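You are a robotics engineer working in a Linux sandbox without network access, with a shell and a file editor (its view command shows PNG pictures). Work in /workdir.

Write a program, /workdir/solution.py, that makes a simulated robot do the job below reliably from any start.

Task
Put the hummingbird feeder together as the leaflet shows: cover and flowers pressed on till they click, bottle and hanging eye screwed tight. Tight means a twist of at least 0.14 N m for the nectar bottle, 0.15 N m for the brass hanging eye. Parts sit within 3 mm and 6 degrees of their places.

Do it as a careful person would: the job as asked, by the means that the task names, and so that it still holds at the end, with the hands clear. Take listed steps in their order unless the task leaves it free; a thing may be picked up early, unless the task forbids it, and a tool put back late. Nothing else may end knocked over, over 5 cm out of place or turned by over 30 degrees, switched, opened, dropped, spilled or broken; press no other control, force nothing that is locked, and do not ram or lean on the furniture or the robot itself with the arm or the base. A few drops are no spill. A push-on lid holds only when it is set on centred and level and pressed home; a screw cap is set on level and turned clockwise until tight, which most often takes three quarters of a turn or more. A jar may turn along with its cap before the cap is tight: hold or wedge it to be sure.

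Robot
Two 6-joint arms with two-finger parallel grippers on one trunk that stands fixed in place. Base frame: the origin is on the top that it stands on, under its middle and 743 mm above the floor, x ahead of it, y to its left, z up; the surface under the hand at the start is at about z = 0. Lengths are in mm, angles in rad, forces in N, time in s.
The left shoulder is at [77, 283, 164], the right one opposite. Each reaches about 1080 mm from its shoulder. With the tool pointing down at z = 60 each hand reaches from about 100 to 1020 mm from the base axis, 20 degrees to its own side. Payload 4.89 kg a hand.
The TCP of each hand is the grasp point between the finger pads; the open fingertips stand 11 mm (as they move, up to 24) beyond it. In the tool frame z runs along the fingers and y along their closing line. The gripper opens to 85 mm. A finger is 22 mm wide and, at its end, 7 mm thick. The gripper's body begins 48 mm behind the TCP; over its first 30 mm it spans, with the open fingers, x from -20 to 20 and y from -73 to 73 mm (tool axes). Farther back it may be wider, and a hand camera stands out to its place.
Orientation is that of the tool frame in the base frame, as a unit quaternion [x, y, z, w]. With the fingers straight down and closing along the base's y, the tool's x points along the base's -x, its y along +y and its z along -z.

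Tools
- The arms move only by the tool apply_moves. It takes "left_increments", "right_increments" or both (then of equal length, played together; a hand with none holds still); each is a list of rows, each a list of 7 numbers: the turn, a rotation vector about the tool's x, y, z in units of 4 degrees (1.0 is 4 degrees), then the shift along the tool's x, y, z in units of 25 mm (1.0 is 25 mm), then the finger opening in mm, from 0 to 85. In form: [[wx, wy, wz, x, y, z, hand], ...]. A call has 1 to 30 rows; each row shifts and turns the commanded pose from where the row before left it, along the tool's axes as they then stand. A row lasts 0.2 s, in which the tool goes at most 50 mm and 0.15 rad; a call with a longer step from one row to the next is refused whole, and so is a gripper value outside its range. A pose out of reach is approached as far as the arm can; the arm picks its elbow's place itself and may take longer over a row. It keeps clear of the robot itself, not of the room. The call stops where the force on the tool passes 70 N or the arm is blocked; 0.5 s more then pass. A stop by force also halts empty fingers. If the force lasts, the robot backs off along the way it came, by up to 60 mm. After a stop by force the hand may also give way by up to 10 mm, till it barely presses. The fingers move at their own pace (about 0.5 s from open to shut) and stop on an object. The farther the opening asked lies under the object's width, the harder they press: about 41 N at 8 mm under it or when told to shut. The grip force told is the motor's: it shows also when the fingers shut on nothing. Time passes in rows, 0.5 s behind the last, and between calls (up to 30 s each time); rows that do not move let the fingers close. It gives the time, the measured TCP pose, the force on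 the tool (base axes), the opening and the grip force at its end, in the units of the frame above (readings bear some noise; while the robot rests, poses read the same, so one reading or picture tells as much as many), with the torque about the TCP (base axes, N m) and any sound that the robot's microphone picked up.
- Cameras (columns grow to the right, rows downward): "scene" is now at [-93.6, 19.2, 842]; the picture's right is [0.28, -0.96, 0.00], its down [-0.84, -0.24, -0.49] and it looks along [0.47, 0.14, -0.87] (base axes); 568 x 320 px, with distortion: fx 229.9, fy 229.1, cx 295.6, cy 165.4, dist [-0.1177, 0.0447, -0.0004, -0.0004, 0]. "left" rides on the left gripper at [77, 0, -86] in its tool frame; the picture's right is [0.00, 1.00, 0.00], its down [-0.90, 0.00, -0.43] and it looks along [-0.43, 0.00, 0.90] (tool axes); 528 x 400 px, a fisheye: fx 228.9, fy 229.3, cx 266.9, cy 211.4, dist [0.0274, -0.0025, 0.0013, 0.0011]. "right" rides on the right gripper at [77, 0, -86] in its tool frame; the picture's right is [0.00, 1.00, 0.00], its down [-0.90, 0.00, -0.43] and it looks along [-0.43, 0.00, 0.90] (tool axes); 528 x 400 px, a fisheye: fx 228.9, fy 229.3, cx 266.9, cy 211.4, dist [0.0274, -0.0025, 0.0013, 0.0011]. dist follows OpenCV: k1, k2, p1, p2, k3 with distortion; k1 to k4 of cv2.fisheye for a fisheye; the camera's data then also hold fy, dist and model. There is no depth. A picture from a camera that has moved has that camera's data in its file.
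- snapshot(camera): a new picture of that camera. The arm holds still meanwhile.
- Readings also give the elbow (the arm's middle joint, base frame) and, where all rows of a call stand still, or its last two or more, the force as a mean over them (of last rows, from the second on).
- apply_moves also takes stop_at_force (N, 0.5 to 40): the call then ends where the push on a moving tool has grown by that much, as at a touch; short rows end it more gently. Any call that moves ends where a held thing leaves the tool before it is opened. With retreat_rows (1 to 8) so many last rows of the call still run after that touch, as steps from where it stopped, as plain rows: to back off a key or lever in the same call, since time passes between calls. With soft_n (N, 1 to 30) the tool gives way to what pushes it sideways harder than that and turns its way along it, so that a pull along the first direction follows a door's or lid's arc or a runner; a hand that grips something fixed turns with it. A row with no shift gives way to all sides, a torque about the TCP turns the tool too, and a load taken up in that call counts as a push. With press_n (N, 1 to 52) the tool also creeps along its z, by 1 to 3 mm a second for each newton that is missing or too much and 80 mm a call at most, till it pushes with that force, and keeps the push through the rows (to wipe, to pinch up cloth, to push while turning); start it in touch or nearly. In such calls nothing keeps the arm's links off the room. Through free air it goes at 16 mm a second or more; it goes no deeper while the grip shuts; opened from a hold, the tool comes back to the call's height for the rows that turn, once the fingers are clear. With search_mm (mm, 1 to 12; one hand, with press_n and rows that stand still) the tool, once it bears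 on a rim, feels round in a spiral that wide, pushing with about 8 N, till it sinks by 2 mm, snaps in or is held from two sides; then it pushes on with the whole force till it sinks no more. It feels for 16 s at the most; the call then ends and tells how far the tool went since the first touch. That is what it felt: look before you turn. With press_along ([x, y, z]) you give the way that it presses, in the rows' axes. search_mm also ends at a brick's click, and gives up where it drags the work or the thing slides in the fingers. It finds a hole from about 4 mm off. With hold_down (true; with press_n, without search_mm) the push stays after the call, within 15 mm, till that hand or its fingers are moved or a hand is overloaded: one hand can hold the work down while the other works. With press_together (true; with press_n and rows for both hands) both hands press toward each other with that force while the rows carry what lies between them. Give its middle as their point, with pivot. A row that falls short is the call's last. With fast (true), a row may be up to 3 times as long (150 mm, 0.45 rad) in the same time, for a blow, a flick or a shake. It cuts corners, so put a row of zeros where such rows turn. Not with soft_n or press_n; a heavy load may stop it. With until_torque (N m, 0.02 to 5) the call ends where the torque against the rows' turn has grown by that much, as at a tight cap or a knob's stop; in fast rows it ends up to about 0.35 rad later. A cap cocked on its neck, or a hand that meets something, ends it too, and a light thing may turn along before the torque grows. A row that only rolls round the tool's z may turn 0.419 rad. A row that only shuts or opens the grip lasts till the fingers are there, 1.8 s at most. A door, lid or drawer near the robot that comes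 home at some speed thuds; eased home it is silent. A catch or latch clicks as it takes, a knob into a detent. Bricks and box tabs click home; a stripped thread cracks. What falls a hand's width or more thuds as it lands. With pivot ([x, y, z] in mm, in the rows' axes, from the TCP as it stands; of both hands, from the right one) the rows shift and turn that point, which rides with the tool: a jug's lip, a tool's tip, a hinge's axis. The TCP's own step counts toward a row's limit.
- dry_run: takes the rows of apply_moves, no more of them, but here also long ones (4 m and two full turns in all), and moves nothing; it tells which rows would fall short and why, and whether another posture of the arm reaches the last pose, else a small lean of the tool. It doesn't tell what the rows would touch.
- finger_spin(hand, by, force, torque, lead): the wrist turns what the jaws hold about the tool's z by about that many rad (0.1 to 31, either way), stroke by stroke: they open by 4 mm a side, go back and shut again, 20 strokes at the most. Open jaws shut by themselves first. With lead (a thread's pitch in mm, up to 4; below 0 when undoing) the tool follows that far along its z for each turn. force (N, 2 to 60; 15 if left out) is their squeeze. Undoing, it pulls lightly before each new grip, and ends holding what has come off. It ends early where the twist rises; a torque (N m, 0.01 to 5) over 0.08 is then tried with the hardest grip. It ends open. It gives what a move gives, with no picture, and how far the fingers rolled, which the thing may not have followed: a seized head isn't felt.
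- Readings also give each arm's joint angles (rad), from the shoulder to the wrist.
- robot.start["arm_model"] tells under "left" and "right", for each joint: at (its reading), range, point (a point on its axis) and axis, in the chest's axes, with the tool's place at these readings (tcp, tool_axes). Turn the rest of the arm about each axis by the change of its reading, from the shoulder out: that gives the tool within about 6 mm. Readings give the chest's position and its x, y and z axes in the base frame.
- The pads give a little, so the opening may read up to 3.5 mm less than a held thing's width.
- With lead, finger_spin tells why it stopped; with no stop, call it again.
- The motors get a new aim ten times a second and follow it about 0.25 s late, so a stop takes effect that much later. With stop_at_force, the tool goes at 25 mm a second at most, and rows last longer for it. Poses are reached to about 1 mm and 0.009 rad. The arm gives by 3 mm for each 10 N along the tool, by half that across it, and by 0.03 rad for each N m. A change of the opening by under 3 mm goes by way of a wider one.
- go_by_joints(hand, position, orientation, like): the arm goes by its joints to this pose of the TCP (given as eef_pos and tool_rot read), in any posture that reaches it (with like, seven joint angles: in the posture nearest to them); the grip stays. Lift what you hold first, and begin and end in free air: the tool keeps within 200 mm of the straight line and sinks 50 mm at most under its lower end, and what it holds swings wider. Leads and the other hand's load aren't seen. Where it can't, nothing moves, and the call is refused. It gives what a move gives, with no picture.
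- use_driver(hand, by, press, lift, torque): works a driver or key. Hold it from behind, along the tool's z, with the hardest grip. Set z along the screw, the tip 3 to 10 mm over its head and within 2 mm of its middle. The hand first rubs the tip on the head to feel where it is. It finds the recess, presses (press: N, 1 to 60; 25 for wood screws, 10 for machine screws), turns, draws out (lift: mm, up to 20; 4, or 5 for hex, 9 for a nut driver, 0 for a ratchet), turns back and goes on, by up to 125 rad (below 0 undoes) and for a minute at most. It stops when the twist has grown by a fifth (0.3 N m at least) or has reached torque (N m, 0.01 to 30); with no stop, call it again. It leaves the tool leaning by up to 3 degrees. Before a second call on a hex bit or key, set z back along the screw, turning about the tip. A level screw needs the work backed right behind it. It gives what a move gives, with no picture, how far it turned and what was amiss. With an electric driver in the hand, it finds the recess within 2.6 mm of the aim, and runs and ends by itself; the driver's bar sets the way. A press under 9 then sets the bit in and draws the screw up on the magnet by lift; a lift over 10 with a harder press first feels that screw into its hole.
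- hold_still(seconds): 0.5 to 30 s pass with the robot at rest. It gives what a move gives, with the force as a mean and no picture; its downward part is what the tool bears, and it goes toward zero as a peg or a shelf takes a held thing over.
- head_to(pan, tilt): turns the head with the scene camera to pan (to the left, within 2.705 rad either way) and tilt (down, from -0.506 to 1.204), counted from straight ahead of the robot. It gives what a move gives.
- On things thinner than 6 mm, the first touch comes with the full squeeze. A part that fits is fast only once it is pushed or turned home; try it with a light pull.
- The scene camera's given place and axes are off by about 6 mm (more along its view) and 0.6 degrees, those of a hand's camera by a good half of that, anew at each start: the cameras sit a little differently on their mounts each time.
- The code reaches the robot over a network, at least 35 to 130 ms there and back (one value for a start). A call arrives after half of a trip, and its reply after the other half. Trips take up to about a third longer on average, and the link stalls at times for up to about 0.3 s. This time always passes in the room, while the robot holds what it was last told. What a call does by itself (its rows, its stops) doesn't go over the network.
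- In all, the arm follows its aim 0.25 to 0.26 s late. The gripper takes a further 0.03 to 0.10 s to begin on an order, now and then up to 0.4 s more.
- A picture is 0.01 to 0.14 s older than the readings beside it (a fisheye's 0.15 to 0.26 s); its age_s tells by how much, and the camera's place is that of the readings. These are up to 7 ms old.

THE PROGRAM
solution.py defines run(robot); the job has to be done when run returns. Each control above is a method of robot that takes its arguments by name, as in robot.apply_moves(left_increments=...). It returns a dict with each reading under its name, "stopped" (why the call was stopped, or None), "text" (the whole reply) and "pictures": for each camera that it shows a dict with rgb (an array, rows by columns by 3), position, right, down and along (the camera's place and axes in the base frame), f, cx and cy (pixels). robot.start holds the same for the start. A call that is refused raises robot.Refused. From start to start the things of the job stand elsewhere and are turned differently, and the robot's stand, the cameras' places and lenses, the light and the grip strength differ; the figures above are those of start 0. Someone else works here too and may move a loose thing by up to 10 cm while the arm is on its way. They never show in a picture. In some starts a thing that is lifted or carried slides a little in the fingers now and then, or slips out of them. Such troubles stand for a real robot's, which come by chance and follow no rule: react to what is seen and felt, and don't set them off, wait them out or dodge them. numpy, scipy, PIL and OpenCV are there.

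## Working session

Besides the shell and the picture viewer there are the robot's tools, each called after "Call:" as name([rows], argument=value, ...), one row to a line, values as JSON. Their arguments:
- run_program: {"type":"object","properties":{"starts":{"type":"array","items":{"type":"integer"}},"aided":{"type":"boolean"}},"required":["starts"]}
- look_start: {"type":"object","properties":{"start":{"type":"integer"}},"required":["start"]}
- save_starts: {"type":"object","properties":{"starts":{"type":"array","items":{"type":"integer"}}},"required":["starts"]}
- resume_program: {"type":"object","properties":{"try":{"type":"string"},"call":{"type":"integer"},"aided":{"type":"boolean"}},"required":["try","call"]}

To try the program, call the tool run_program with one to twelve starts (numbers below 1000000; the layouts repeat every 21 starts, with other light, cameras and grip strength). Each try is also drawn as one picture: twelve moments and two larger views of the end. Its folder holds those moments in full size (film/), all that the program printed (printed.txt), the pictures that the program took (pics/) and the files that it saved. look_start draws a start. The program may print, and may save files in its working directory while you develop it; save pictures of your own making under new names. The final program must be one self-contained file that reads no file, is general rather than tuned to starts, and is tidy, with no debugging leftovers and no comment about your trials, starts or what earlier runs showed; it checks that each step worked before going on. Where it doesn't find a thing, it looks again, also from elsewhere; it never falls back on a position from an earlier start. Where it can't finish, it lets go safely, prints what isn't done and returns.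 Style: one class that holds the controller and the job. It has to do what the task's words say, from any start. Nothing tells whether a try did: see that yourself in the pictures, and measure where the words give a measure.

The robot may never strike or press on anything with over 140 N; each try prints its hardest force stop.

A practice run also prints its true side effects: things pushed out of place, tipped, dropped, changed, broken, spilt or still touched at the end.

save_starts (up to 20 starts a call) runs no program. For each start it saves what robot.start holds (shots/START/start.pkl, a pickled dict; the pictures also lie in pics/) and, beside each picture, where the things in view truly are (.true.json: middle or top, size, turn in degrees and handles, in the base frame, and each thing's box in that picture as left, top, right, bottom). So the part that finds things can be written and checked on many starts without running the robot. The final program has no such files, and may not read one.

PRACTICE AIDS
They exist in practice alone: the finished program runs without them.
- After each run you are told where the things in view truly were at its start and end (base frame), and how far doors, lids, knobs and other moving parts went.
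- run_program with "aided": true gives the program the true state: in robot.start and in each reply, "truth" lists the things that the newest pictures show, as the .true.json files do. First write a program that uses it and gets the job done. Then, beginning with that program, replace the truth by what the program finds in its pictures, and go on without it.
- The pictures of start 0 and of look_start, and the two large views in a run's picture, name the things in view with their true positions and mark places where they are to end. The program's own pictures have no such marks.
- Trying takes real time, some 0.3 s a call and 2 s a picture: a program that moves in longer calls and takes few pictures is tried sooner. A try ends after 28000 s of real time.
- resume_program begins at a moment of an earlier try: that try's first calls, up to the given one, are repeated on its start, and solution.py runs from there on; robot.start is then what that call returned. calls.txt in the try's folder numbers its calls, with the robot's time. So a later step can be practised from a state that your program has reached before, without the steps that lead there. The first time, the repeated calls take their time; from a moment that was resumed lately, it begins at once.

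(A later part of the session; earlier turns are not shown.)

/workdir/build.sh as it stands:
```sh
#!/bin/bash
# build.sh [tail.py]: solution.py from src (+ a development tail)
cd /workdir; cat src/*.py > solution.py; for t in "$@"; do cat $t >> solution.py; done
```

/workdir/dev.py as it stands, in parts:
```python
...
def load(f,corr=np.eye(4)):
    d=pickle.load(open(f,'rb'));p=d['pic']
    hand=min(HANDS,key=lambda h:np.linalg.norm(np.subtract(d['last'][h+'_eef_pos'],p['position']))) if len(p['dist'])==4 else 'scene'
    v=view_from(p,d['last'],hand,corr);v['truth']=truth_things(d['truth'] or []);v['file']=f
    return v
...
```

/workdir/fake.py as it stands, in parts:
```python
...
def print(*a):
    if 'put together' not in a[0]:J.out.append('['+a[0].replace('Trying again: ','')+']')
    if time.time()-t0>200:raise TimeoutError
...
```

```bash
cd /workdir && grep -n "rec eye\|DRY\|NOTE\|Trying\|GRIP cup\|PUT\|CAL" runs/050_start215/log.txt | cut -c1-290; echo; tail -62 runs/050_start214/log.txt | cut -c1-170
```

```text
5:71s r55 c33 p14 CAL right (-1.0 2.3 7.4) (-1.2 3.2 -1.6) err(-0.1 1.2 -0.0) t0 dyaw0
21:Trying again: the fingers did not shut on the feeding flower
58:Trying again: the feeding flower is not home yet
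71:336s r316 c172 p40 PUT flower (132.3 -132.8 1.0) tilt0
86:396s r363 c204 p47 GRIP cup right w46.8 lean23 roll1.8 (0.4 0.0 14.9)
89:415s r379 c215 p48 PUT cup (267.7 378.6 1.0) tilt0
90:417s r382 c217 p49  rec eye 1 True (149.6 345.9 0.0) tilt0 moved3.6 err(0.6 0.9 -1.4) t0 dyaw-1
91:421s r386 c220 p50  rec eye 2 True (149.6 346.1 0.0) tilt0 moved0.2 err(0.6 1.1 -1.4) t0 dyaw-1
92:421s r386 c221 p50 DRY right hand would fall short: row 3, 4 (row 3: the arm would meet the other arm; short by 19.0 mm and 0.0 rad; no clear posture reaches the last pose from here; it does with the tool turned by [-0.244, 0.017, 0.07] rad about the base axes)
93:421s r386 c221 p50 NOTE reach False right (153.5 341.0 44.8) z (-2.4 3.1 -9.2) x (5.6 -7.3 -3.9) bear-0.45 (-13.0 -16.3 -16.5 -18.8)
94:Trying again: no way to the hanging eye
95:425s r390 c223 p51  rec eye 1 True (149.0 346.4 0.0) tilt0 moved0.6 err(0.0 1.4 -1.4) t0 dyaw-1
96:453s r408 c229 p52  rec eye 2 True (149.2 346.3 0.0) tilt0 moved0.2 err(0.2 1.3 -1.4) t0 dyaw-0
97:453s r408 c230 p52 DRY right hand would fall short: row 3, 4 (row 3: the arm would meet the robot's body; short by 16.0 mm and 0.0 rad; no clear posture reaches the last pose from here)
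98:453s r408 c230 p52 NOTE reach False right (149.9 336.1 44.4) z (-0.4 5.6 -8.3) x (0.5 -8.2 -5.6) bear1.30 (10.8 1.7 -8.6 -18.6)
99:Trying again: no way to the hanging eye
100:479s r424 c235 p53  rec eye 1 True (149.3 346.4 0.0) tilt0 moved0.2 err(0.3 1.4 -1.4) t0 dyaw-1
101:482s r427 c237 p54  rec eye 2 True (149.2 346.6 0.0) tilt0 moved0.2 err(0.2 1.6 -1.4) t0 dyaw-1
102:501s r440 c241 p55  rec eye 3 True (149.3 346.5 -0.0) tilt0 moved0.2 err(0.3 1.5 -1.4) t0 dyaw-1
103:520s r453 c245 p56  rec eye 3 True (149.1 346.8 0.0) tilt0 moved0.3 err(0.1 1.8 -1.4) t0 dyaw-1
104:540s r466 c249 p57  rec eye 3 True (149.2 346.6 0.0) tilt0 moved0.2 err(0.2 1.6 -1.4) t0 dyaw-1
105:559s r479 c253 p58  rec eye 3 True (149.1 346.7 0.0) tilt0 moved0.2 err(0.1 1.7 -1.4) t0 dyaw-1
106:Trying again: the hanging eye does not show clearly
139:683s r593 c313 p69 CAL left (-1.8 -0.4 5.1) (-5.3 1.9 -0.1) err(-0.6 1.3 -0.0) t0 dyaw0

277s r246 c125 p33 PUT flower (451.2 -21.6 1.0) tilt0
279s r248 c127 p34  rec flower 1 True (451.7 -21.8 0.0) tilt0 moved0.6 err(0.7 0.2 0.3) t0
281s r252 c129 p35  rec flower 2 True (451.6 -21.7 -0.0) tilt0 moved0.2 err(0.6 0.3 0.2) t0
290s r257 c134 p35 GRIP flower right w26.8 lean0 roll-0.3 (0.4 0.0 18.6)
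295s r263 c137 p36  held flower shift (0.2 0.0 0.3) deg (-0.0 0.0 0.0) err(0.3 0.6 -0.1) t0
295s r263 c137 p36  feeder True (239.0 35.8) moved0.5 err(1.0 0.8 -0.6) t0 dyaw-0
297s r264 c138 p36 FEEL flower (236.8 81.8 25.0)
303s r269 c140 p36   low f4.0 (236.3 81.5 26.8)  (0.3 0.8 0.3)
305s r272 c141 p36 HEARD ['snap']
305s r272 c141 p36   low f4.0 (236.5 81.7 25.2) stop (0.5 0.5 0.3)
310s r276 c145 p37  feeder True (238.5 35.4) moved0.7 err(0.5 0.4 -0.6) t0 dyaw0
310s r276 c145 p37 INSPECT flower True 1.4 err(0.0 0.3 0.7) t0 [('dish', -87.0), ('cover', -87.0)]
322s r284 c148 p38  rec flower 1 True (78.3 -208.9 0.0) tilt0 moved1.7 err(0.3 -0.9 0.3) t0
327s r288 c151 p39  rec flower 2 True (78.4 -208.6 -0.0) tilt0 moved0.3 err(0.4 -0.6 0.2) t0
334s r292 c155 p39 GRIP flower left w27.0 lean0 roll-0.5 (0.1 0.0 19.1)
340s r298 c158 p40  held flower shift (-0.1 0.1 -0.3) deg (0.0 0.0 -0.0) err(0.4 -0.0 0.5) t1
340s r298 c158 p40  feeder True (237.6 34.1) moved1.6 err(-0.4 -0.9 -0.6) t0 dyaw0
341s r300 c159 p40 FEEL flower (240.3 -11.9 25.0)
346s r303 c161 p40   low f4.0 (240.8 -12.5 34.3) stop (-0.1 -0.3 0.5)
352s r308 c165 p40   low f4.0 (240.7 -10.8 26.7)  (0.1 0.8 -0.3)
354s r311 c166 p40 HEARD ['snap']
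354s r311 c166 p40   low f4.0 (240.9 -11.3 25.5) stop (-0.6 0.8 1.0)
360s r315 c170 p41  feeder True (239.1 34.8) moved1.7 err(1.1 -0.2 -0.6) t0 dyaw-0
360s r315 c170 p41 INSPECT flower True 0.6 err(1.3 -1.1 -0.1) t0 [('dish', -87.0), ('cover', -87.0)]
373s r323 c174 p42  rec flower 1 True (124.1 -293.5 -0.0) tilt0 moved1.5 err(0.1 -0.5 0.2) t0
376s r327 c177 p43  rec flower 2 True (123.9 -293.6 -0.0) tilt0 moved0.2 err(-0.1 -0.6 0.2) t0
384s r330 c181 p43 GRIP flower right w27.7 lean23 roll-2.5 (-0.4 0.0 23.2)
386s r333 c183 p44  held flower shift (-0.3 0.1 -0.3) deg (-0.0 0.0 0.0) err(-0.2 -1.1 -0.0) t1
398s r342 c187 p44   low f2.5 (423.6 36.6 0.4) stop (0.7 -0.1 0.6)
402s r344 c189 p44 PUT flower (423.6 36.6 0.4) tilt0
407s r348 c191 p45  rec flower 1 True (424.5 38.0 0.0) tilt0 moved1.6 err(1.5 1.0 0.3) t0
410s r351 c193 p46  rec flower 2 True (423.9 37.8 -0.0) tilt0 moved0.6 err(0.9 0.8 0.2) t0
418s r355 c198 p46 GRIP flower right w26.7 lean0 roll0.1 (0.5 0.0 19.3)
422s r360 c201 p47  held flower shift (-0.1 0.0 -0.3) deg (-0.0 0.0 -0.0) err(0.6 0.2 -0.1) t0
422s r360 c201 p47  feeder True (238.7 35.9) moved1.2 err(0.7 0.9 -0.6) t0 dyaw-0
424s r361 c202 p47 FEEL flower (284.6 38.2 25.0)
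430s r366 c204 p47   low f4.0 (284.4 38.5 27.5)  (0.2 0.5 0.1)
431s r368 c205 p47 HEARD ['snap']
431s r368 c205 p47   low f4.0 (284.7 37.9 25.4) stop (-1.5 -1.5 0.0)
437s r372 c209 p48  feeder True (238.5 35.8) moved0.2 err(0.5 -0.2 -0.6) t0 dyaw0
437s r372 c209 p48 INSPECT flower True 0.6 err(0.4 0.3 -0.2) t0 [('dish', -87.0), ('cover', -87.0)]
447s r380 c212 p49  rec flower 1 True (52.8 -69.1 3.1) tilt51 moved46.1 err(-0.1 0.1 0.6) t51
450s r383 c214 p50  rec flower 2 True (53.0 -69.1 3.1) tilt51 moved0.1 err(-0.1 0.2 0.6) t51
Trying again: no room to grip the feeding flower
464s r392 c218 p51  rec flower 1 True (52.8 -68.8 3.1) tilt51 moved0.3 err(-0.1 0.2 0.6) t51
468s r395 c220 p52  rec flower 2 True (53.0 -68.8 3.1) tilt51 moved0.2 err(-0.1 0.5 0.6) t51
Trying again: no way to the feeding flower
472s r398 c223 p53  rec flower 1 True (52.6 -69.1 3.1) tilt51 moved0.4 err(-0.2 -0.2 0.6) t51
475s r401 c225 p54  rec flower 2 True (52.8 -69.0 3.1) tilt51 moved0.1 err(-0.1 -0.1 0.6) t51
Trying again: no way to the feeding flower
480s r406 c228 p55  rec flower 1 True (53.1 -69.3 3.1) tilt51 moved0.5 err(0.3 -0.4 0.6) t51
484s r408 c230 p56  rec flower 2 True (53.0 -69.4 3.1) tilt51 moved0.1 err(0.1 -0.3 0.6) t51
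Trying again: no way to the feeding flower
489s r413 c233 p57  rec flower 1 True (53.1 -69.4 3.1) tilt51 moved0.1 err(0.3 -0.5 0.6) t51
493s r416 c235 p58  rec flower 2 True (52.8 -68.9 3.1) tilt51 moved0.6 err(-0.1 0.1 0.6) t51
Trying again: no way to the feeding flower
498s r420 c238 p59  rec flower 1 True (52.7 -69.2 3.1) tilt51 moved0.3 err(-0.1 -0.4 0.6) t51
502s r423 c240 p60  rec flower 2 True (52.9 -69.3 3.1) tilt51 moved0.2 err(-0.0 -0.2 0.6) t51
Trying again: no way to the feeding flower
507s r427 c243 p61  rec flower 1 True (52.8 -69.1 3.1) tilt51 moved0.2 err(-0.1 -0.2 0.6) t51
510s r430 c245 p62  rec flower 2 True (52.9 -69.3 3.1) tilt51 moved0.2 err(-0.0 -0.3 0.6) t51
Trying again: no way to the feeding flower
```

```bash
cd /workdir && cat drytest.py | head -50; grep -l "DRY 0" runs/0*/log.txt; head -24 runs/050_start214/log.txt | tail -12 | cut -c1-150; for d in runs/0[34]*_start{5,26,47,68,89,110}; do [ -f $d/log.txt ] && { echo $d; grep "GRIP eye\|no way\|no room" $d/log.txt | cut -c1-100; }; done
```

```text
import pickle,re
exec(open('src/a_head.py').read()+open('src/d_arm.py').read())
D=pickle.load(open('runs/011_start0/dry.pkl','rb'))
SH={h:np.array([60,420*SIDE[h],164.]) for h in HANDS}
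st=pickle.load(open('shots/0/start.pkl','rb'))
for h in HANDS:
    T=frame(st[h+'_eef_pos'],Rotation.from_quat(st[h+'_tool_rot']).as_matrix())[None]
    print(arm_links(SH[h],SIDE[h],T)[0][0,2,3:6],st[h+'_elbow'],roll_of(SH[h],SIDE[h],T),st[h+'_joint angles'],np.abs(poses_with_roll(SH[h],SIDE[h],T[:,:3,3],T[:,:3,2],roll_of(SH[h],SIDE[h],T))-T).max())
res={0:[],1:[],2:[]}
for i,(h,way,t,cur) in enumerate(D):
    o='left' if h=='right' else 'right'
    p0,p1,R=np.array(way[-2][0],float),np.array(way[-1][0],float),way[-1][1]
    m=re.findall(r'\(row (\d): ([^;]*); short by ([\d.]+) mm and ([\d.]+)',t)
    if m and (int(m[0][0])!=len(way) or 'meet' not in m[0][1]):continue
    short=float(m[0][2]) if m else 0
    T=frame(p1+unit(p0-p1)*short,R)[None]
    L,ex=arm_links(SH[h],SIDE[h],T);Lo,_=arm_links(SH[o],SIDE[o],frame(*cur[o])[None])
    hb=placed_balls(T,hand_balls(85));B=np.concatenate([link_balls(L[:,5:]),hb],1)
    own=capsule_room(B,L[:,:3])[0];ownw=capsule_room(link_balls(L[:,5:]),L[:,:3])[0]
    allb=np.concatenate([link_balls(L[:,2:]),hb],1)
    mast=capsule_room(allb,MAST)[0];oth=capsule_room(allb,Lo[0])[0]
    g=0 if i<160 else 1 if i<280 else 2
    res[g].append((bool(m),round([own,mast,oth][g]),int(T[0,2,3]),bool(ex[0]),short,round(ownw)))
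for g in res:
    print(g,'short:',sorted((r[1],r[2])+(() if r[3] else ('X',)) for r in res[g] if r[0]))
    print(g,'ok   :',sorted((r[1],r[2])+(() if r[3] else ('X',)) for r in res[g] if not r[0])[:22])
runs/024_start3/log.txt
102s r80 c48 p17 FEEL cover (238.4 35.9 23.0)
108s r84 c50 p17   low f4.0 (238.6 36.3 24.3) stop (-0.4 -0.6 1.3)
110s r87 c52 p18 HEARD ['snap']
110s r87 c52 p18   low f4.0 (238.4 36.0 23.0) stop (-1.1 -1.6 -1.5)
116s r92 c56 p19  feeder True (238.4 35.4) moved0.5 err(0.4 0.4 -0.6) t0 dyaw-0
116s r92 c56 p19 INSPECT cover True 0.2 err(0.4 0.4 -0.4) t0 dyaw-0 [('dish', -87.0), ('cover', -87.0)]
124s r99 c59 p20  rec flower 1 True (95.0 -48.9 -0.0) tilt0 moved1.6 err(-0.0 1.1 0.2) t0
129s r104 c62 p21  rec flower 2 True (94.3 -49.0 0.0) tilt0 moved0.6 err(-0.7 1.0 0.3) t0
Trying again: the fingers did not shut on the feeding flower
158s r125 c72 p22  feeder True (247.1 36.4) moved8.8 err(9.1 1.4 -0.6) t0 dyaw-1
163s r130 c74 p23  feeder True (234.7 45.3) moved15.2 err(-3.3 10.3 -0.6) t0 dyaw-1
166s r135 c76 p24  feeder True (230.8 34.2) moved11.8 err(-7.2 -0.8 -0.6) t0 dyaw-1
runs/031_start47
runs/035_start47
runs/033_start68
Trying again: no room to grip the hanging eye
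Trying again: no room to grip the hanging eye
Trying again: no room to grip the hanging eye
Trying again: no room to grip the hanging eye
Trying again: no room to grip the hanging eye
Trying again: no room to grip the hanging eye
Trying again: no room to grip the hanging eye
Trying again: no room to grip the hanging eye
runs/034_start68
415s r496 c192 p41 GRIP eye right w5.9 lean23 roll1.1 (0.5 0.0 16.9)
709s r810 c325 p60 GRIP eye right w5.9 lean0 roll0.9 (0.2 0.0 12.5)
runs/038_start89
401s r580 c197 p41 GRIP eye right w6.2 lean23 roll1.1 (0.0 0.0 16.0)
767s r1011 c376 p66 GRIP eye right w5.8 lean0 roll1.2 (-0.4 0.0 13.1)
949s r1257 c465 p78 GRIP eye right w5.8 lean0 roll1.7 (-0.0 0.0 13.5)
runs/040_start89
421s r696 c190 p41 GRIP eye right w6.2 lean23 roll1.1 (0.5 0.0 16.5)
728s r1175 c340 p64 GRIP eye right w6.0 lean0 roll0.9 (-0.8 0.0 13.0)
900s r1484 c438 p75 GRIP eye right w6.0 lean0 roll1.9 (-0.6 0.0 12.9)
927s r1533 c459 p76 GRIP eye right w6.2 lean0 roll2.0 (-0.4 0.0 12.8)
954s r1581 c480 p77 GRIP eye right w6.0 lean0 roll2.0 (-0.2 0.0 13.6)
980s r1628 c501 p78 GRIP eye right w5.9 lean0 roll2.0 (-0.3 0.0 12.3)
1006s r1671 c521 p79 GRIP eye right w6.1 lean0 roll2.0 (-0.1 0.0 12.5)
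1032s r1715 c542 p80 GRIP eye right w6.2 lean0 roll2.0 (-0.5 0.0 13.3)
1059s r1756 c563 p81 GRIP eye right w5.9 lean0 roll2.1 (-0.1 0.0 12.4)
1086s r1801 c584 p82 GRIP eye right w6.2 lean0 roll2.1 (-0.9 0.0 13.4)
1114s r1843 c606 p83 GRIP eye right w6.2 lean0 roll2.1 (0.6 0.0 12.9)
runs/041_start89
runs/042_start89
Trying again: no way to the nectar bottle
runs/047_start89
```

```bash
cd /workdir && sed -n 62,73p runs/050_start214/calls.txt | tr '\n' ';'; cat > t55.py <<'E'
from dev import *
for run,ns in (('050_start214',(20,21,22,23)),('050_start215',(19,20,21,22))):
  for n in ns:
    d=pickle.load(open(f'runs/{run}/{n:03d}.pkl','rb'))
    print(n,d['hand'],d['last'][d['hand']+'_eef_pos'],[(t['centre'],t['tilt'],t['yaw']) for t in d['truth'] if 'flower' in t['name']])
E
python3 t55.py; sed -n 17,34p runs/050_start215/log.txt | cut -c1-140; ls runs/050_start214/film runs/050_start214/pics | head -70 | tr '\n' ' '; grep -l "did not shut" runs/04[0-9]*/printed.txt runs/03[6-9]*/printed.txt | tr '\n' ' '
```

```text
62 129.1 s snapshot;63 129.8 s dry_run;64 132.8 s apply_moves;65 134.8 s apply_moves;66 136.6 s apply_moves;67 137.6 s apply_moves;68 139.8 s apply_moves;69 145.3 s apply_moves;70 151.9 s apply_moves;71 157.7 s apply_moves;72 157.7 s snapshot;73 162.6 s apply_moves;20 right [95.6, -78.7, 83.1] [([98.0, -183.0, 10.0], 180, -146.0), ([95.0, -50.0, 10.0], 0, -170.0), ([78.0, -208.0, 10.0], 0, -102.0)]
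21 right [131.6, -85.6, 99.8] [([98.0, -183.0, 10.0], 180, -146.0), ([95.0, -50.0, 10.0], 0, -170.0), ([78.0, -208.0, 10.0], 0, -102.0)]
22 left [255.7, 32.9, 138.5] [([124.0, -293.0, 10.0], 0, -153.0), ([98.0, -183.0, 10.0], 180, -146.0), ([46.0, -73.0, 9.0], 51, -178.0), ([78.0, -208.0, 10.0], 0, -102.0)]
23 left [222.4, 130.9, 178.2] [([124.0, -293.0, 10.0], 0, -153.0), ([98.0, -183.0, 10.0], 180, -146.0), ([46.0, -73.0, 9.0], 51, -178.0), ([78.0, -208.0, 10.0], 0, -102.0)]
19 right [267.6, 158.4, 60.4] [([411.0, -116.0, 10.0], 0, 7.0), ([187.0, -75.0, 10.0], 0, -118.0), ([338.0, -182.0, 10.0], 0, -173.0), ([226.0, -149.0, 10.0], 0, -147.0)]
20 right [234.0, 100.7, 148.0] [([411.0, -116.0, 10.0], 0, 7.0), ([187.0, -75.0, 10.0], 0, -118.0), ([338.0, -182.0, 10.0], 0, -173.0), ([226.0, -149.0, 10.0], 0, -147.0)]
21 right [166.2, -95.8, 81.7] [([411.0, -116.0, 10.0], 0, 7.0), ([187.0, -75.0, 10.0], 0, -118.0), ([338.0, -182.0, 10.0], 0, -173.0), ([226.0, -149.0, 10.0], 0, -147.0)]
22 right [187.9, -73.8, 110.8] [([411.0, -116.0, 10.0], 0, 7.0), ([187.0, -75.0, 10.0], 0, -118.0), ([338.0, -182.0, 10.0], 0, -173.0), ([226.0, -149.0, 10.0], 0, -147.0)]
116s r95 c57 p20  feeder True (267.2 158.2) moved0.6 err(0.2 0.2 -0.6) t0 dyaw0
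116s r95 c57 p20 INSPECT cover True 0.2 err(0.2 0.2 -0.4) t0 dyaw0 [('dish', -70.0), ('cover', 20.0)]
118s r98 c59 p21  rec flower 1 True (187.8 -73.9 0.0) tilt0 moved1.4 err(0.8 1.1 0.3) t0
122s r102 c62 p22  rec flower 2 True (187.2 -74.3 -0.0) tilt0 moved0.7 err(0.2 0.7 0.2) t0
Trying again: the fingers did not shut on the feeding flower
139s r114 c71 p23  rec flower 1 True (411.6 -115.1 0.0) tilt0 moved2.3 err(0.6 0.9 0.3) t0
143s r118 c73 p24  rec flower 2 True (411.3 -115.6 -0.0) tilt0 moved0.6 err(0.3 0.4 0.2) t0
151s r123 c77 p24 GRIP flower right w27.7 lean0 roll0.1 (-0.4 0.0 19.0)
162s r139 c81 p25  held flower shift (0.9 -0.0 -1.3) deg (-0.0 0.0 -0.0) err(-0.2 -0.1 1.3) t0
162s r139 c81 p25  feeder True (267.5 158.5) moved0.5 err(0.5 0.5 -0.6) t0 dyaw0
164s r141 c82 p25 FEEL flower (251.5 201.7 25.0)
168s r147 c84 p25   low f4.0 (251.9 202.1 34.9) stop (-0.3 0.1 1.6)
173s r153 c87 p25   low f4.0 (251.4 201.1 28.4)  (0.5 -1.5 0.2)
175s r156 c88 p25 HEARD ['snap']
175s r156 c88 p25   low f4.0 (251.3 200.6 26.3) stop (-0.5 1.0 -1.0)
181s r164 c92 p26  feeder True (267.4 158.6) moved0.1 err(0.4 0.6 -0.6) t0 dyaw0
181s r164 c92 p26 INSPECT flower True 1.9 err(0.4 0.7 1.2) t0 [('dish', -70.0), ('cover', 20.0)]
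184s r168 c94 p27  rec flower 1 True (227.1 -148.7 -0.0) tilt0 moved1.2 err(1.1 0.3 0.2) t0
runs/050_start214/film: 00_0s.png 01_13s.png 02_39s.png 03_76s.png 04_100s.png 05_130s.png 06_167s.png 07_209s.png 08_262s.png 09_344s.png 10_430s.png 11_512s.png  runs/050_start214/pics: 000_left.json 000_left.png 000_right.json 000_right.png 000_scene.json 000_scene.png 005_scene.json 005_scene.png 007_scene.json 007_scene.png 009_scene.json 009_scene.png 011_right.json 011_right.png 014_right.json 014_right.png 016_right.json 016_right.png 020_right.json 020_right.png 023_right.json 023_right.png 027_left.json 027_left.png 030_left.json 030_left.png 035_right.json 035_right.png 037_right.json 037_right.png 040_right.json 040_right.png 042_right.json 042_right.png 047_right.json 047_right.png 052_right.json 052_right.png 061_right.json 061_right.png 066_right.json 066_right.png 072_right.json 072_right.png 076_right.json 076_right.png 079_right.json 079_right.png 093_left.json 093_left.png 095_left.json 095_left.png 098_left.json 098_left.png 100_left.json runs/041_start58/printed.txt runs/041_start71/printed.txt runs/041_start79/printed.txt runs/041_start89/printed.txt runs/042_start63/printed.txt runs/043_start0/printed.txt runs/043_start10/printed.txt runs/043_start12/printed.txt runs/043_start14/printed.txt runs/043_start6/printed.txt runs/043_start8/printed.txt runs/044_start0/printed.txt runs/044_start10/printed.txt runs/044_start12/printed.txt runs/044_start8/printed.txt runs/045_start3/printed.txt runs/048_start206/printed.txt runs/048_start211/printed.txt runs/049_start219/printed.txt runs/036_start60/printed.txt runs/037_start43/printed.txt runs/037_start55/printed.txt runs/037_start56/printed.txt runs/037_start60/printed.txt runs/037_start70/printed.txt runs/038_start78/printed.txt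 runs/038_start83/printed.txt 
```

```bash
cd /workdir && ./build.sh && cmp solution.py v/solution_048.py && wc -l solution.py src/* && cat src/g1_motion.py
```

```text
  1848 solution.py
    78 src/a_head.py
   151 src/b_parts.py
    83 src/c_camera.py
   173 src/d_arm.py
   202 src/e_vision.py
    86 src/f_edges.py
   198 src/g1_motion.py
   199 src/g2_seeing.py
   343 src/g3_handling.py
   335 src/g4_job.py
  3696 total


# ---------------------------------------------------------------- the job

class FeederJob:
    """Drives the robot and puts the feeder together, one arm at a time."""

    def __init__(self, robot):
        self.robot, self.reading = robot, robot.start
        self.shoulder = {hand: np.add(robot.start["chest position"], robot.start["arm_model"][hand]["point"][0])
                         for hand in HANDS}
        self.command = dict.fromkeys(HANDS, 85.0)
        self.correction = dict.fromkeys(HANDS + ("scene",), np.eye(4))
        self.calibrated = set()
        self.troubles = (RuntimeError, ValueError, robot.Refused)
        self.things, self.feeder, self.vacated = [], [], []
        self.names = itertools.count()
        self.held = self.dropped = None
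        self.sounds, self.mended = [], 0

    # ------------------------------------------------------------ readings and plain moves

    def call(self, control, **arguments):
        self.reading = getattr(self.robot, control)(**arguments)
        for line in re.findall(r"heard: (.*)", self.reading["text"]):
            self.sounds += re.findall(r"[a-z]+", line)

    def tool(self, hand):
        return frame(self.reading[hand + "_eef_pos"], Rotation.from_quat(self.reading[hand + "_tool_rot"]).as_matrix())

    def width(self, hand):
        return self.reading[hand + "_opening"]

    def rows(self, hand, start, poses):
        steps = [inverse(before) @ pose for before, pose in zip([start, *poses], poses)]
        return {hand + "_increments": [[*map(float, turn_vector(step[:3, :3]) / np.radians(4)), *map(float, step[:3, 3] / 25),
                                        float(self.command[hand])] for step in steps]}

    def in_reach(self, hand, poses):
        return "fall short" not in self.robot.dry_run(**self.rows(hand, self.tool(hand), poses))["text"]

    def play(self, hand, poses, **options):
        """Goes through these poses, a row for each. Tells whether the move was stopped."""
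        for first in range(0, len(poses), 30):
            start = self.tool(hand)
            if first and np.linalg.norm((poses[first - 1] - start)[:3, 3]) > 6:
                start = poses[first - 1]
            self.call("apply_moves", **self.rows(hand, start, poses[first:first + 30]), **options)
            if self.reading["stopped"]:
                return True
        return False

    def move(self, hand, pose, step=20.0, **options):
        return self.play(hand, [*straight(self.tool(hand), pose, step), pose], **options)

    def settle(self, hand, pose, within=0.6):
        """Corrects the hand until its measured pose is the one asked for."""
        for _ in range(4):
            error = inverse(self.tool(hand)) @ pose
            if np.linalg.norm(error[:3, 3]) < within and np.linalg.norm(turn_vector(error[:3, :3])) < 0.012 * within / 0.6:
                return
            if self.move(hand, pose, 5.0, stop_at_force=5.0):
                return

    def back_off(self, hand, by=HOVER):
        self.move(hand, self.tool(hand) @ frame(-by * UP), 12.0)

    def fingers(self, hand, *openings):
        """Takes the fingers through these openings."""
        rows = [[0.0] * 6 + [float(np.clip(opening, 0, 85))] for opening in openings]
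        self.command[hand] = rows[-1][6]
        self.call("apply_moves", **{hand + "_increments": rows})

    def shut(self, hand, width):
        """Shuts the fingers, slowly where they are to meet a thing of this width."""
        self.fingers(hand, width + 7.0, width + 3.5, width, 0.0)

    def release(self, part):
        """Opens the fingers little by little, so that what they hold settles softly."""
        first = max(self.width(part.hand) - 3.2, self.command[part.hand] + 3.2)
        self.fingers(part.hand, *np.arange(first, part.opening - 3.2, 3.2)[:4], part.opening)

    # ------------------------------------------------------------ keeping clear

    def of_kind(self, kind):
        return [thing for thing in self.things if thing.kind == kind]

    def bulk(self, hand, opening=None, leeway=0.0):
        """The hand and what it holds, the latter less some leeway, or else the bare hand at this opening, as balls."""
        balls = hand_balls(opening or min(self.width(hand), 85))
        if self.held and self.held.hand == hand and not opening:
            points = apply(self.held.in_hand, np.vstack([cloud[::2] for _, cloud in solids(self.held.kind)[:8]]))
            balls = np.vstack([balls, np.column_stack([points, np.full(len(points), -leeway)])])
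        return balls

    def room_from_things(self, balls, ignore=()):
        """Least distance of each set of balls from the table and the things on it."""
        room = (balls[..., 2] - balls[..., 3]).min(-1)
        for thing in self.things:
            if thing is not self.held and thing not in ignore:
                distance = distance_to(thing.kind, apply(inverse(thing.pose), balls[..., :3])) - balls[..., 3]
                room = np.minimum(room, distance.min(-1) - (8 if thing.kind == "leaflet" else 0))
        return room

    def room_for_arm(self, hand, poses, balls):
        """What is left of the margins that the arm keeps from itself, the mast, the things and the wall."""
        links, exists = arm_links(self.shoulder[hand], SIDE[hand], poses)
        arm, tool = link_balls(links[:, 2:]), placed_balls(poses, balls)
        wrist = np.concatenate([link_balls(links[:, 5:]), tool], 1)
        whole = np.concatenate([arm, tool], 1)
        rooms = [np.where(exists, 1e3, -1e3), capsule_room(wrist, links[:, :3]) - 36, capsule_room(whole, MAST) - 34,
                 capsule_room(tool, links[:, 3:5]) - 30, self.room_from_things(arm[:, 16:]) - 20,
                 self.room_from_things(link_balls(links[:, 1:3])) + 8]
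        for leaflet in self.of_kind("leaflet"):
            local, base = (apply(inverse(leaflet.pose), points) for points in (whole[..., :3], self.shoulder[hand]))
            wall = base[1] + 72 if base[1] > -130 else 120 + 0.33 * abs(local[..., 0])
            rooms.append((wall - local[..., 1] - whole[..., 3]).min(-1))
        return np.min(rooms, axis=0)

    def room(self, hand, poses, margin=18.0, opening=None):
        return np.minimum(self.room_for_arm(hand, poses, self.bulk(hand, opening, 18.0)),
                          self.room_from_things(placed_balls(poses, self.bulk(hand, opening))) - margin)

    def capsules(self, hand, pose):
        """An arm with its hand, as capsules."""
        balls = placed_balls(pose[None], np.array([[0, 0, -20, 62], [0, 0, -75, 76], [75, 0, -100, 28]], float))[0]
        links = arm_links(self.shoulder[hand], SIDE[hand], pose[None])[0][0]
        return np.vstack([links, np.column_stack([balls[:, :3], balls])])

    def room_from_other(self, hand, poses, other_pose):
        links = arm_links(self.shoulder[hand], SIDE[hand], poses)[0]
        balls = np.concatenate([link_balls(links[:, 2:]), placed_balls(poses, self.bulk(hand, leeway=6.0))], 1)
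        return capsule_room(balls, self.capsules(OTHER[hand], other_pose)) - 38

    def parking(self, hand):
        """High poses in which an arm may wait, the nearest first."""
        bearings = SIDE[hand] * np.array([0.0, -0.45, 0.4, 0.85, 1.3] if self.of_kind("leaflet") else [0.0, -0.45])
        position = self.shoulder[hand] * [1, 1, 0] + PARKING_RADIUS * heading(bearings) + PARKING_HEIGHT * UP
        poses = poses_with_roll(self.shoulder[hand], SIDE[hand], position, np.tile(-UP, (len(bearings), 1)), 0 * bearings)
        poses = poses[self.room(hand, poses) >= 0]
        return sorted(poses, key=lambda pose: gap(pose, self.tool(hand))) or [self.tool(hand)]

    def workable(self, hand, poses, margin=18.0, opening=None, squeeze=0.0):
        """Room at these poses, given that the other arm may be parked wherever it suits and be passed closer by squeeze."""
        room = self.room(hand, poses, margin, opening)
        good = room >= 0
        if good.any():
            apart = np.max([self.room_from_other(hand, poses[good], pose) for pose in self.parking(OTHER[hand])], axis=0)
            room[good] = np.minimum(apart + squeeze, room[good])
        return room

    def ways(self, hand, goal):
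        """Ways to the goal that are clear of all but the other arm."""
        step = 25.0 if self.held and self.held.hand == hand else 40.0
        for poses in routes(self.shoulder[hand], SIDE[hand], self.tool(hand), goal, step):
            if passable(poses, lambda some: self.room(hand, some)):
                yield poses

    def route(self, hand, ways, other_pose):
        """The first of these ways that is clear of the other arm, or None."""
        for poses in ways:
            if passable(poses, lambda some: self.room_from_other(hand, some, other_pose)):
                return poses[1:]
        return None

    def travel(self, hand, goal, then=(), make_way=True):
        """Goes to a pose in free air, if there is a way. The other arm is parked clear of the poses that follow, too."""
        other, ends = OTHER[hand], np.array([goal, *then])
        places = [(min(self.room_from_other(hand, ends, pose).min(), 0), pose) for pose in self.parking(other)]
        places = sorted([place for place in places if place[0] >= -SQUEEZE], key=lambda place: -place[0])
        any_way, *copies = itertools.tee(self.ways(hand, goal), len(places) + 1)
        for (_, waiting), ways in zip(places, copies):
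            way = self.route(hand, ways, waiting)
            parked = np.linalg.norm((waiting - self.tool(other))[:3, 3]) < 15
            way_out = [] if parked or way is None else self.route(other, self.ways(other, waiting), self.tool(hand))
            if way is not None and way_out is not None:
                self.follow(other, way_out)
                self.follow(hand, way)
                return True
        only_crowded = make_way and bool(places) and next(any_way, None) is not None
        return only_crowded and self.park(hand) and self.travel(hand, goal, then, False)

    def park(self, hand):
        """Takes an arm to a waiting pose. Tells whether it had to move for that."""
        for pose in self.parking(hand):
            way = self.route(hand, self.ways(hand, pose), self.tool(OTHER[hand]))
            if way is not None:
                self.follow(hand, way)
                return len(way) > 5
        return False

    def follow(self, hand, way):
        if len(way) and (self.play(hand, way) or np.linalg.norm((way[-1] - self.tool(hand))[:3, 3]) > 15):
            if self.held:
                self.carried()
            raise RuntimeError(f"the {hand} arm was held up on its way")
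        if len(way) > 1 and np.linalg.norm((way[-1] - self.tool(hand))[:3, 3]) > 5:
            self.move(hand, way[-1])
```

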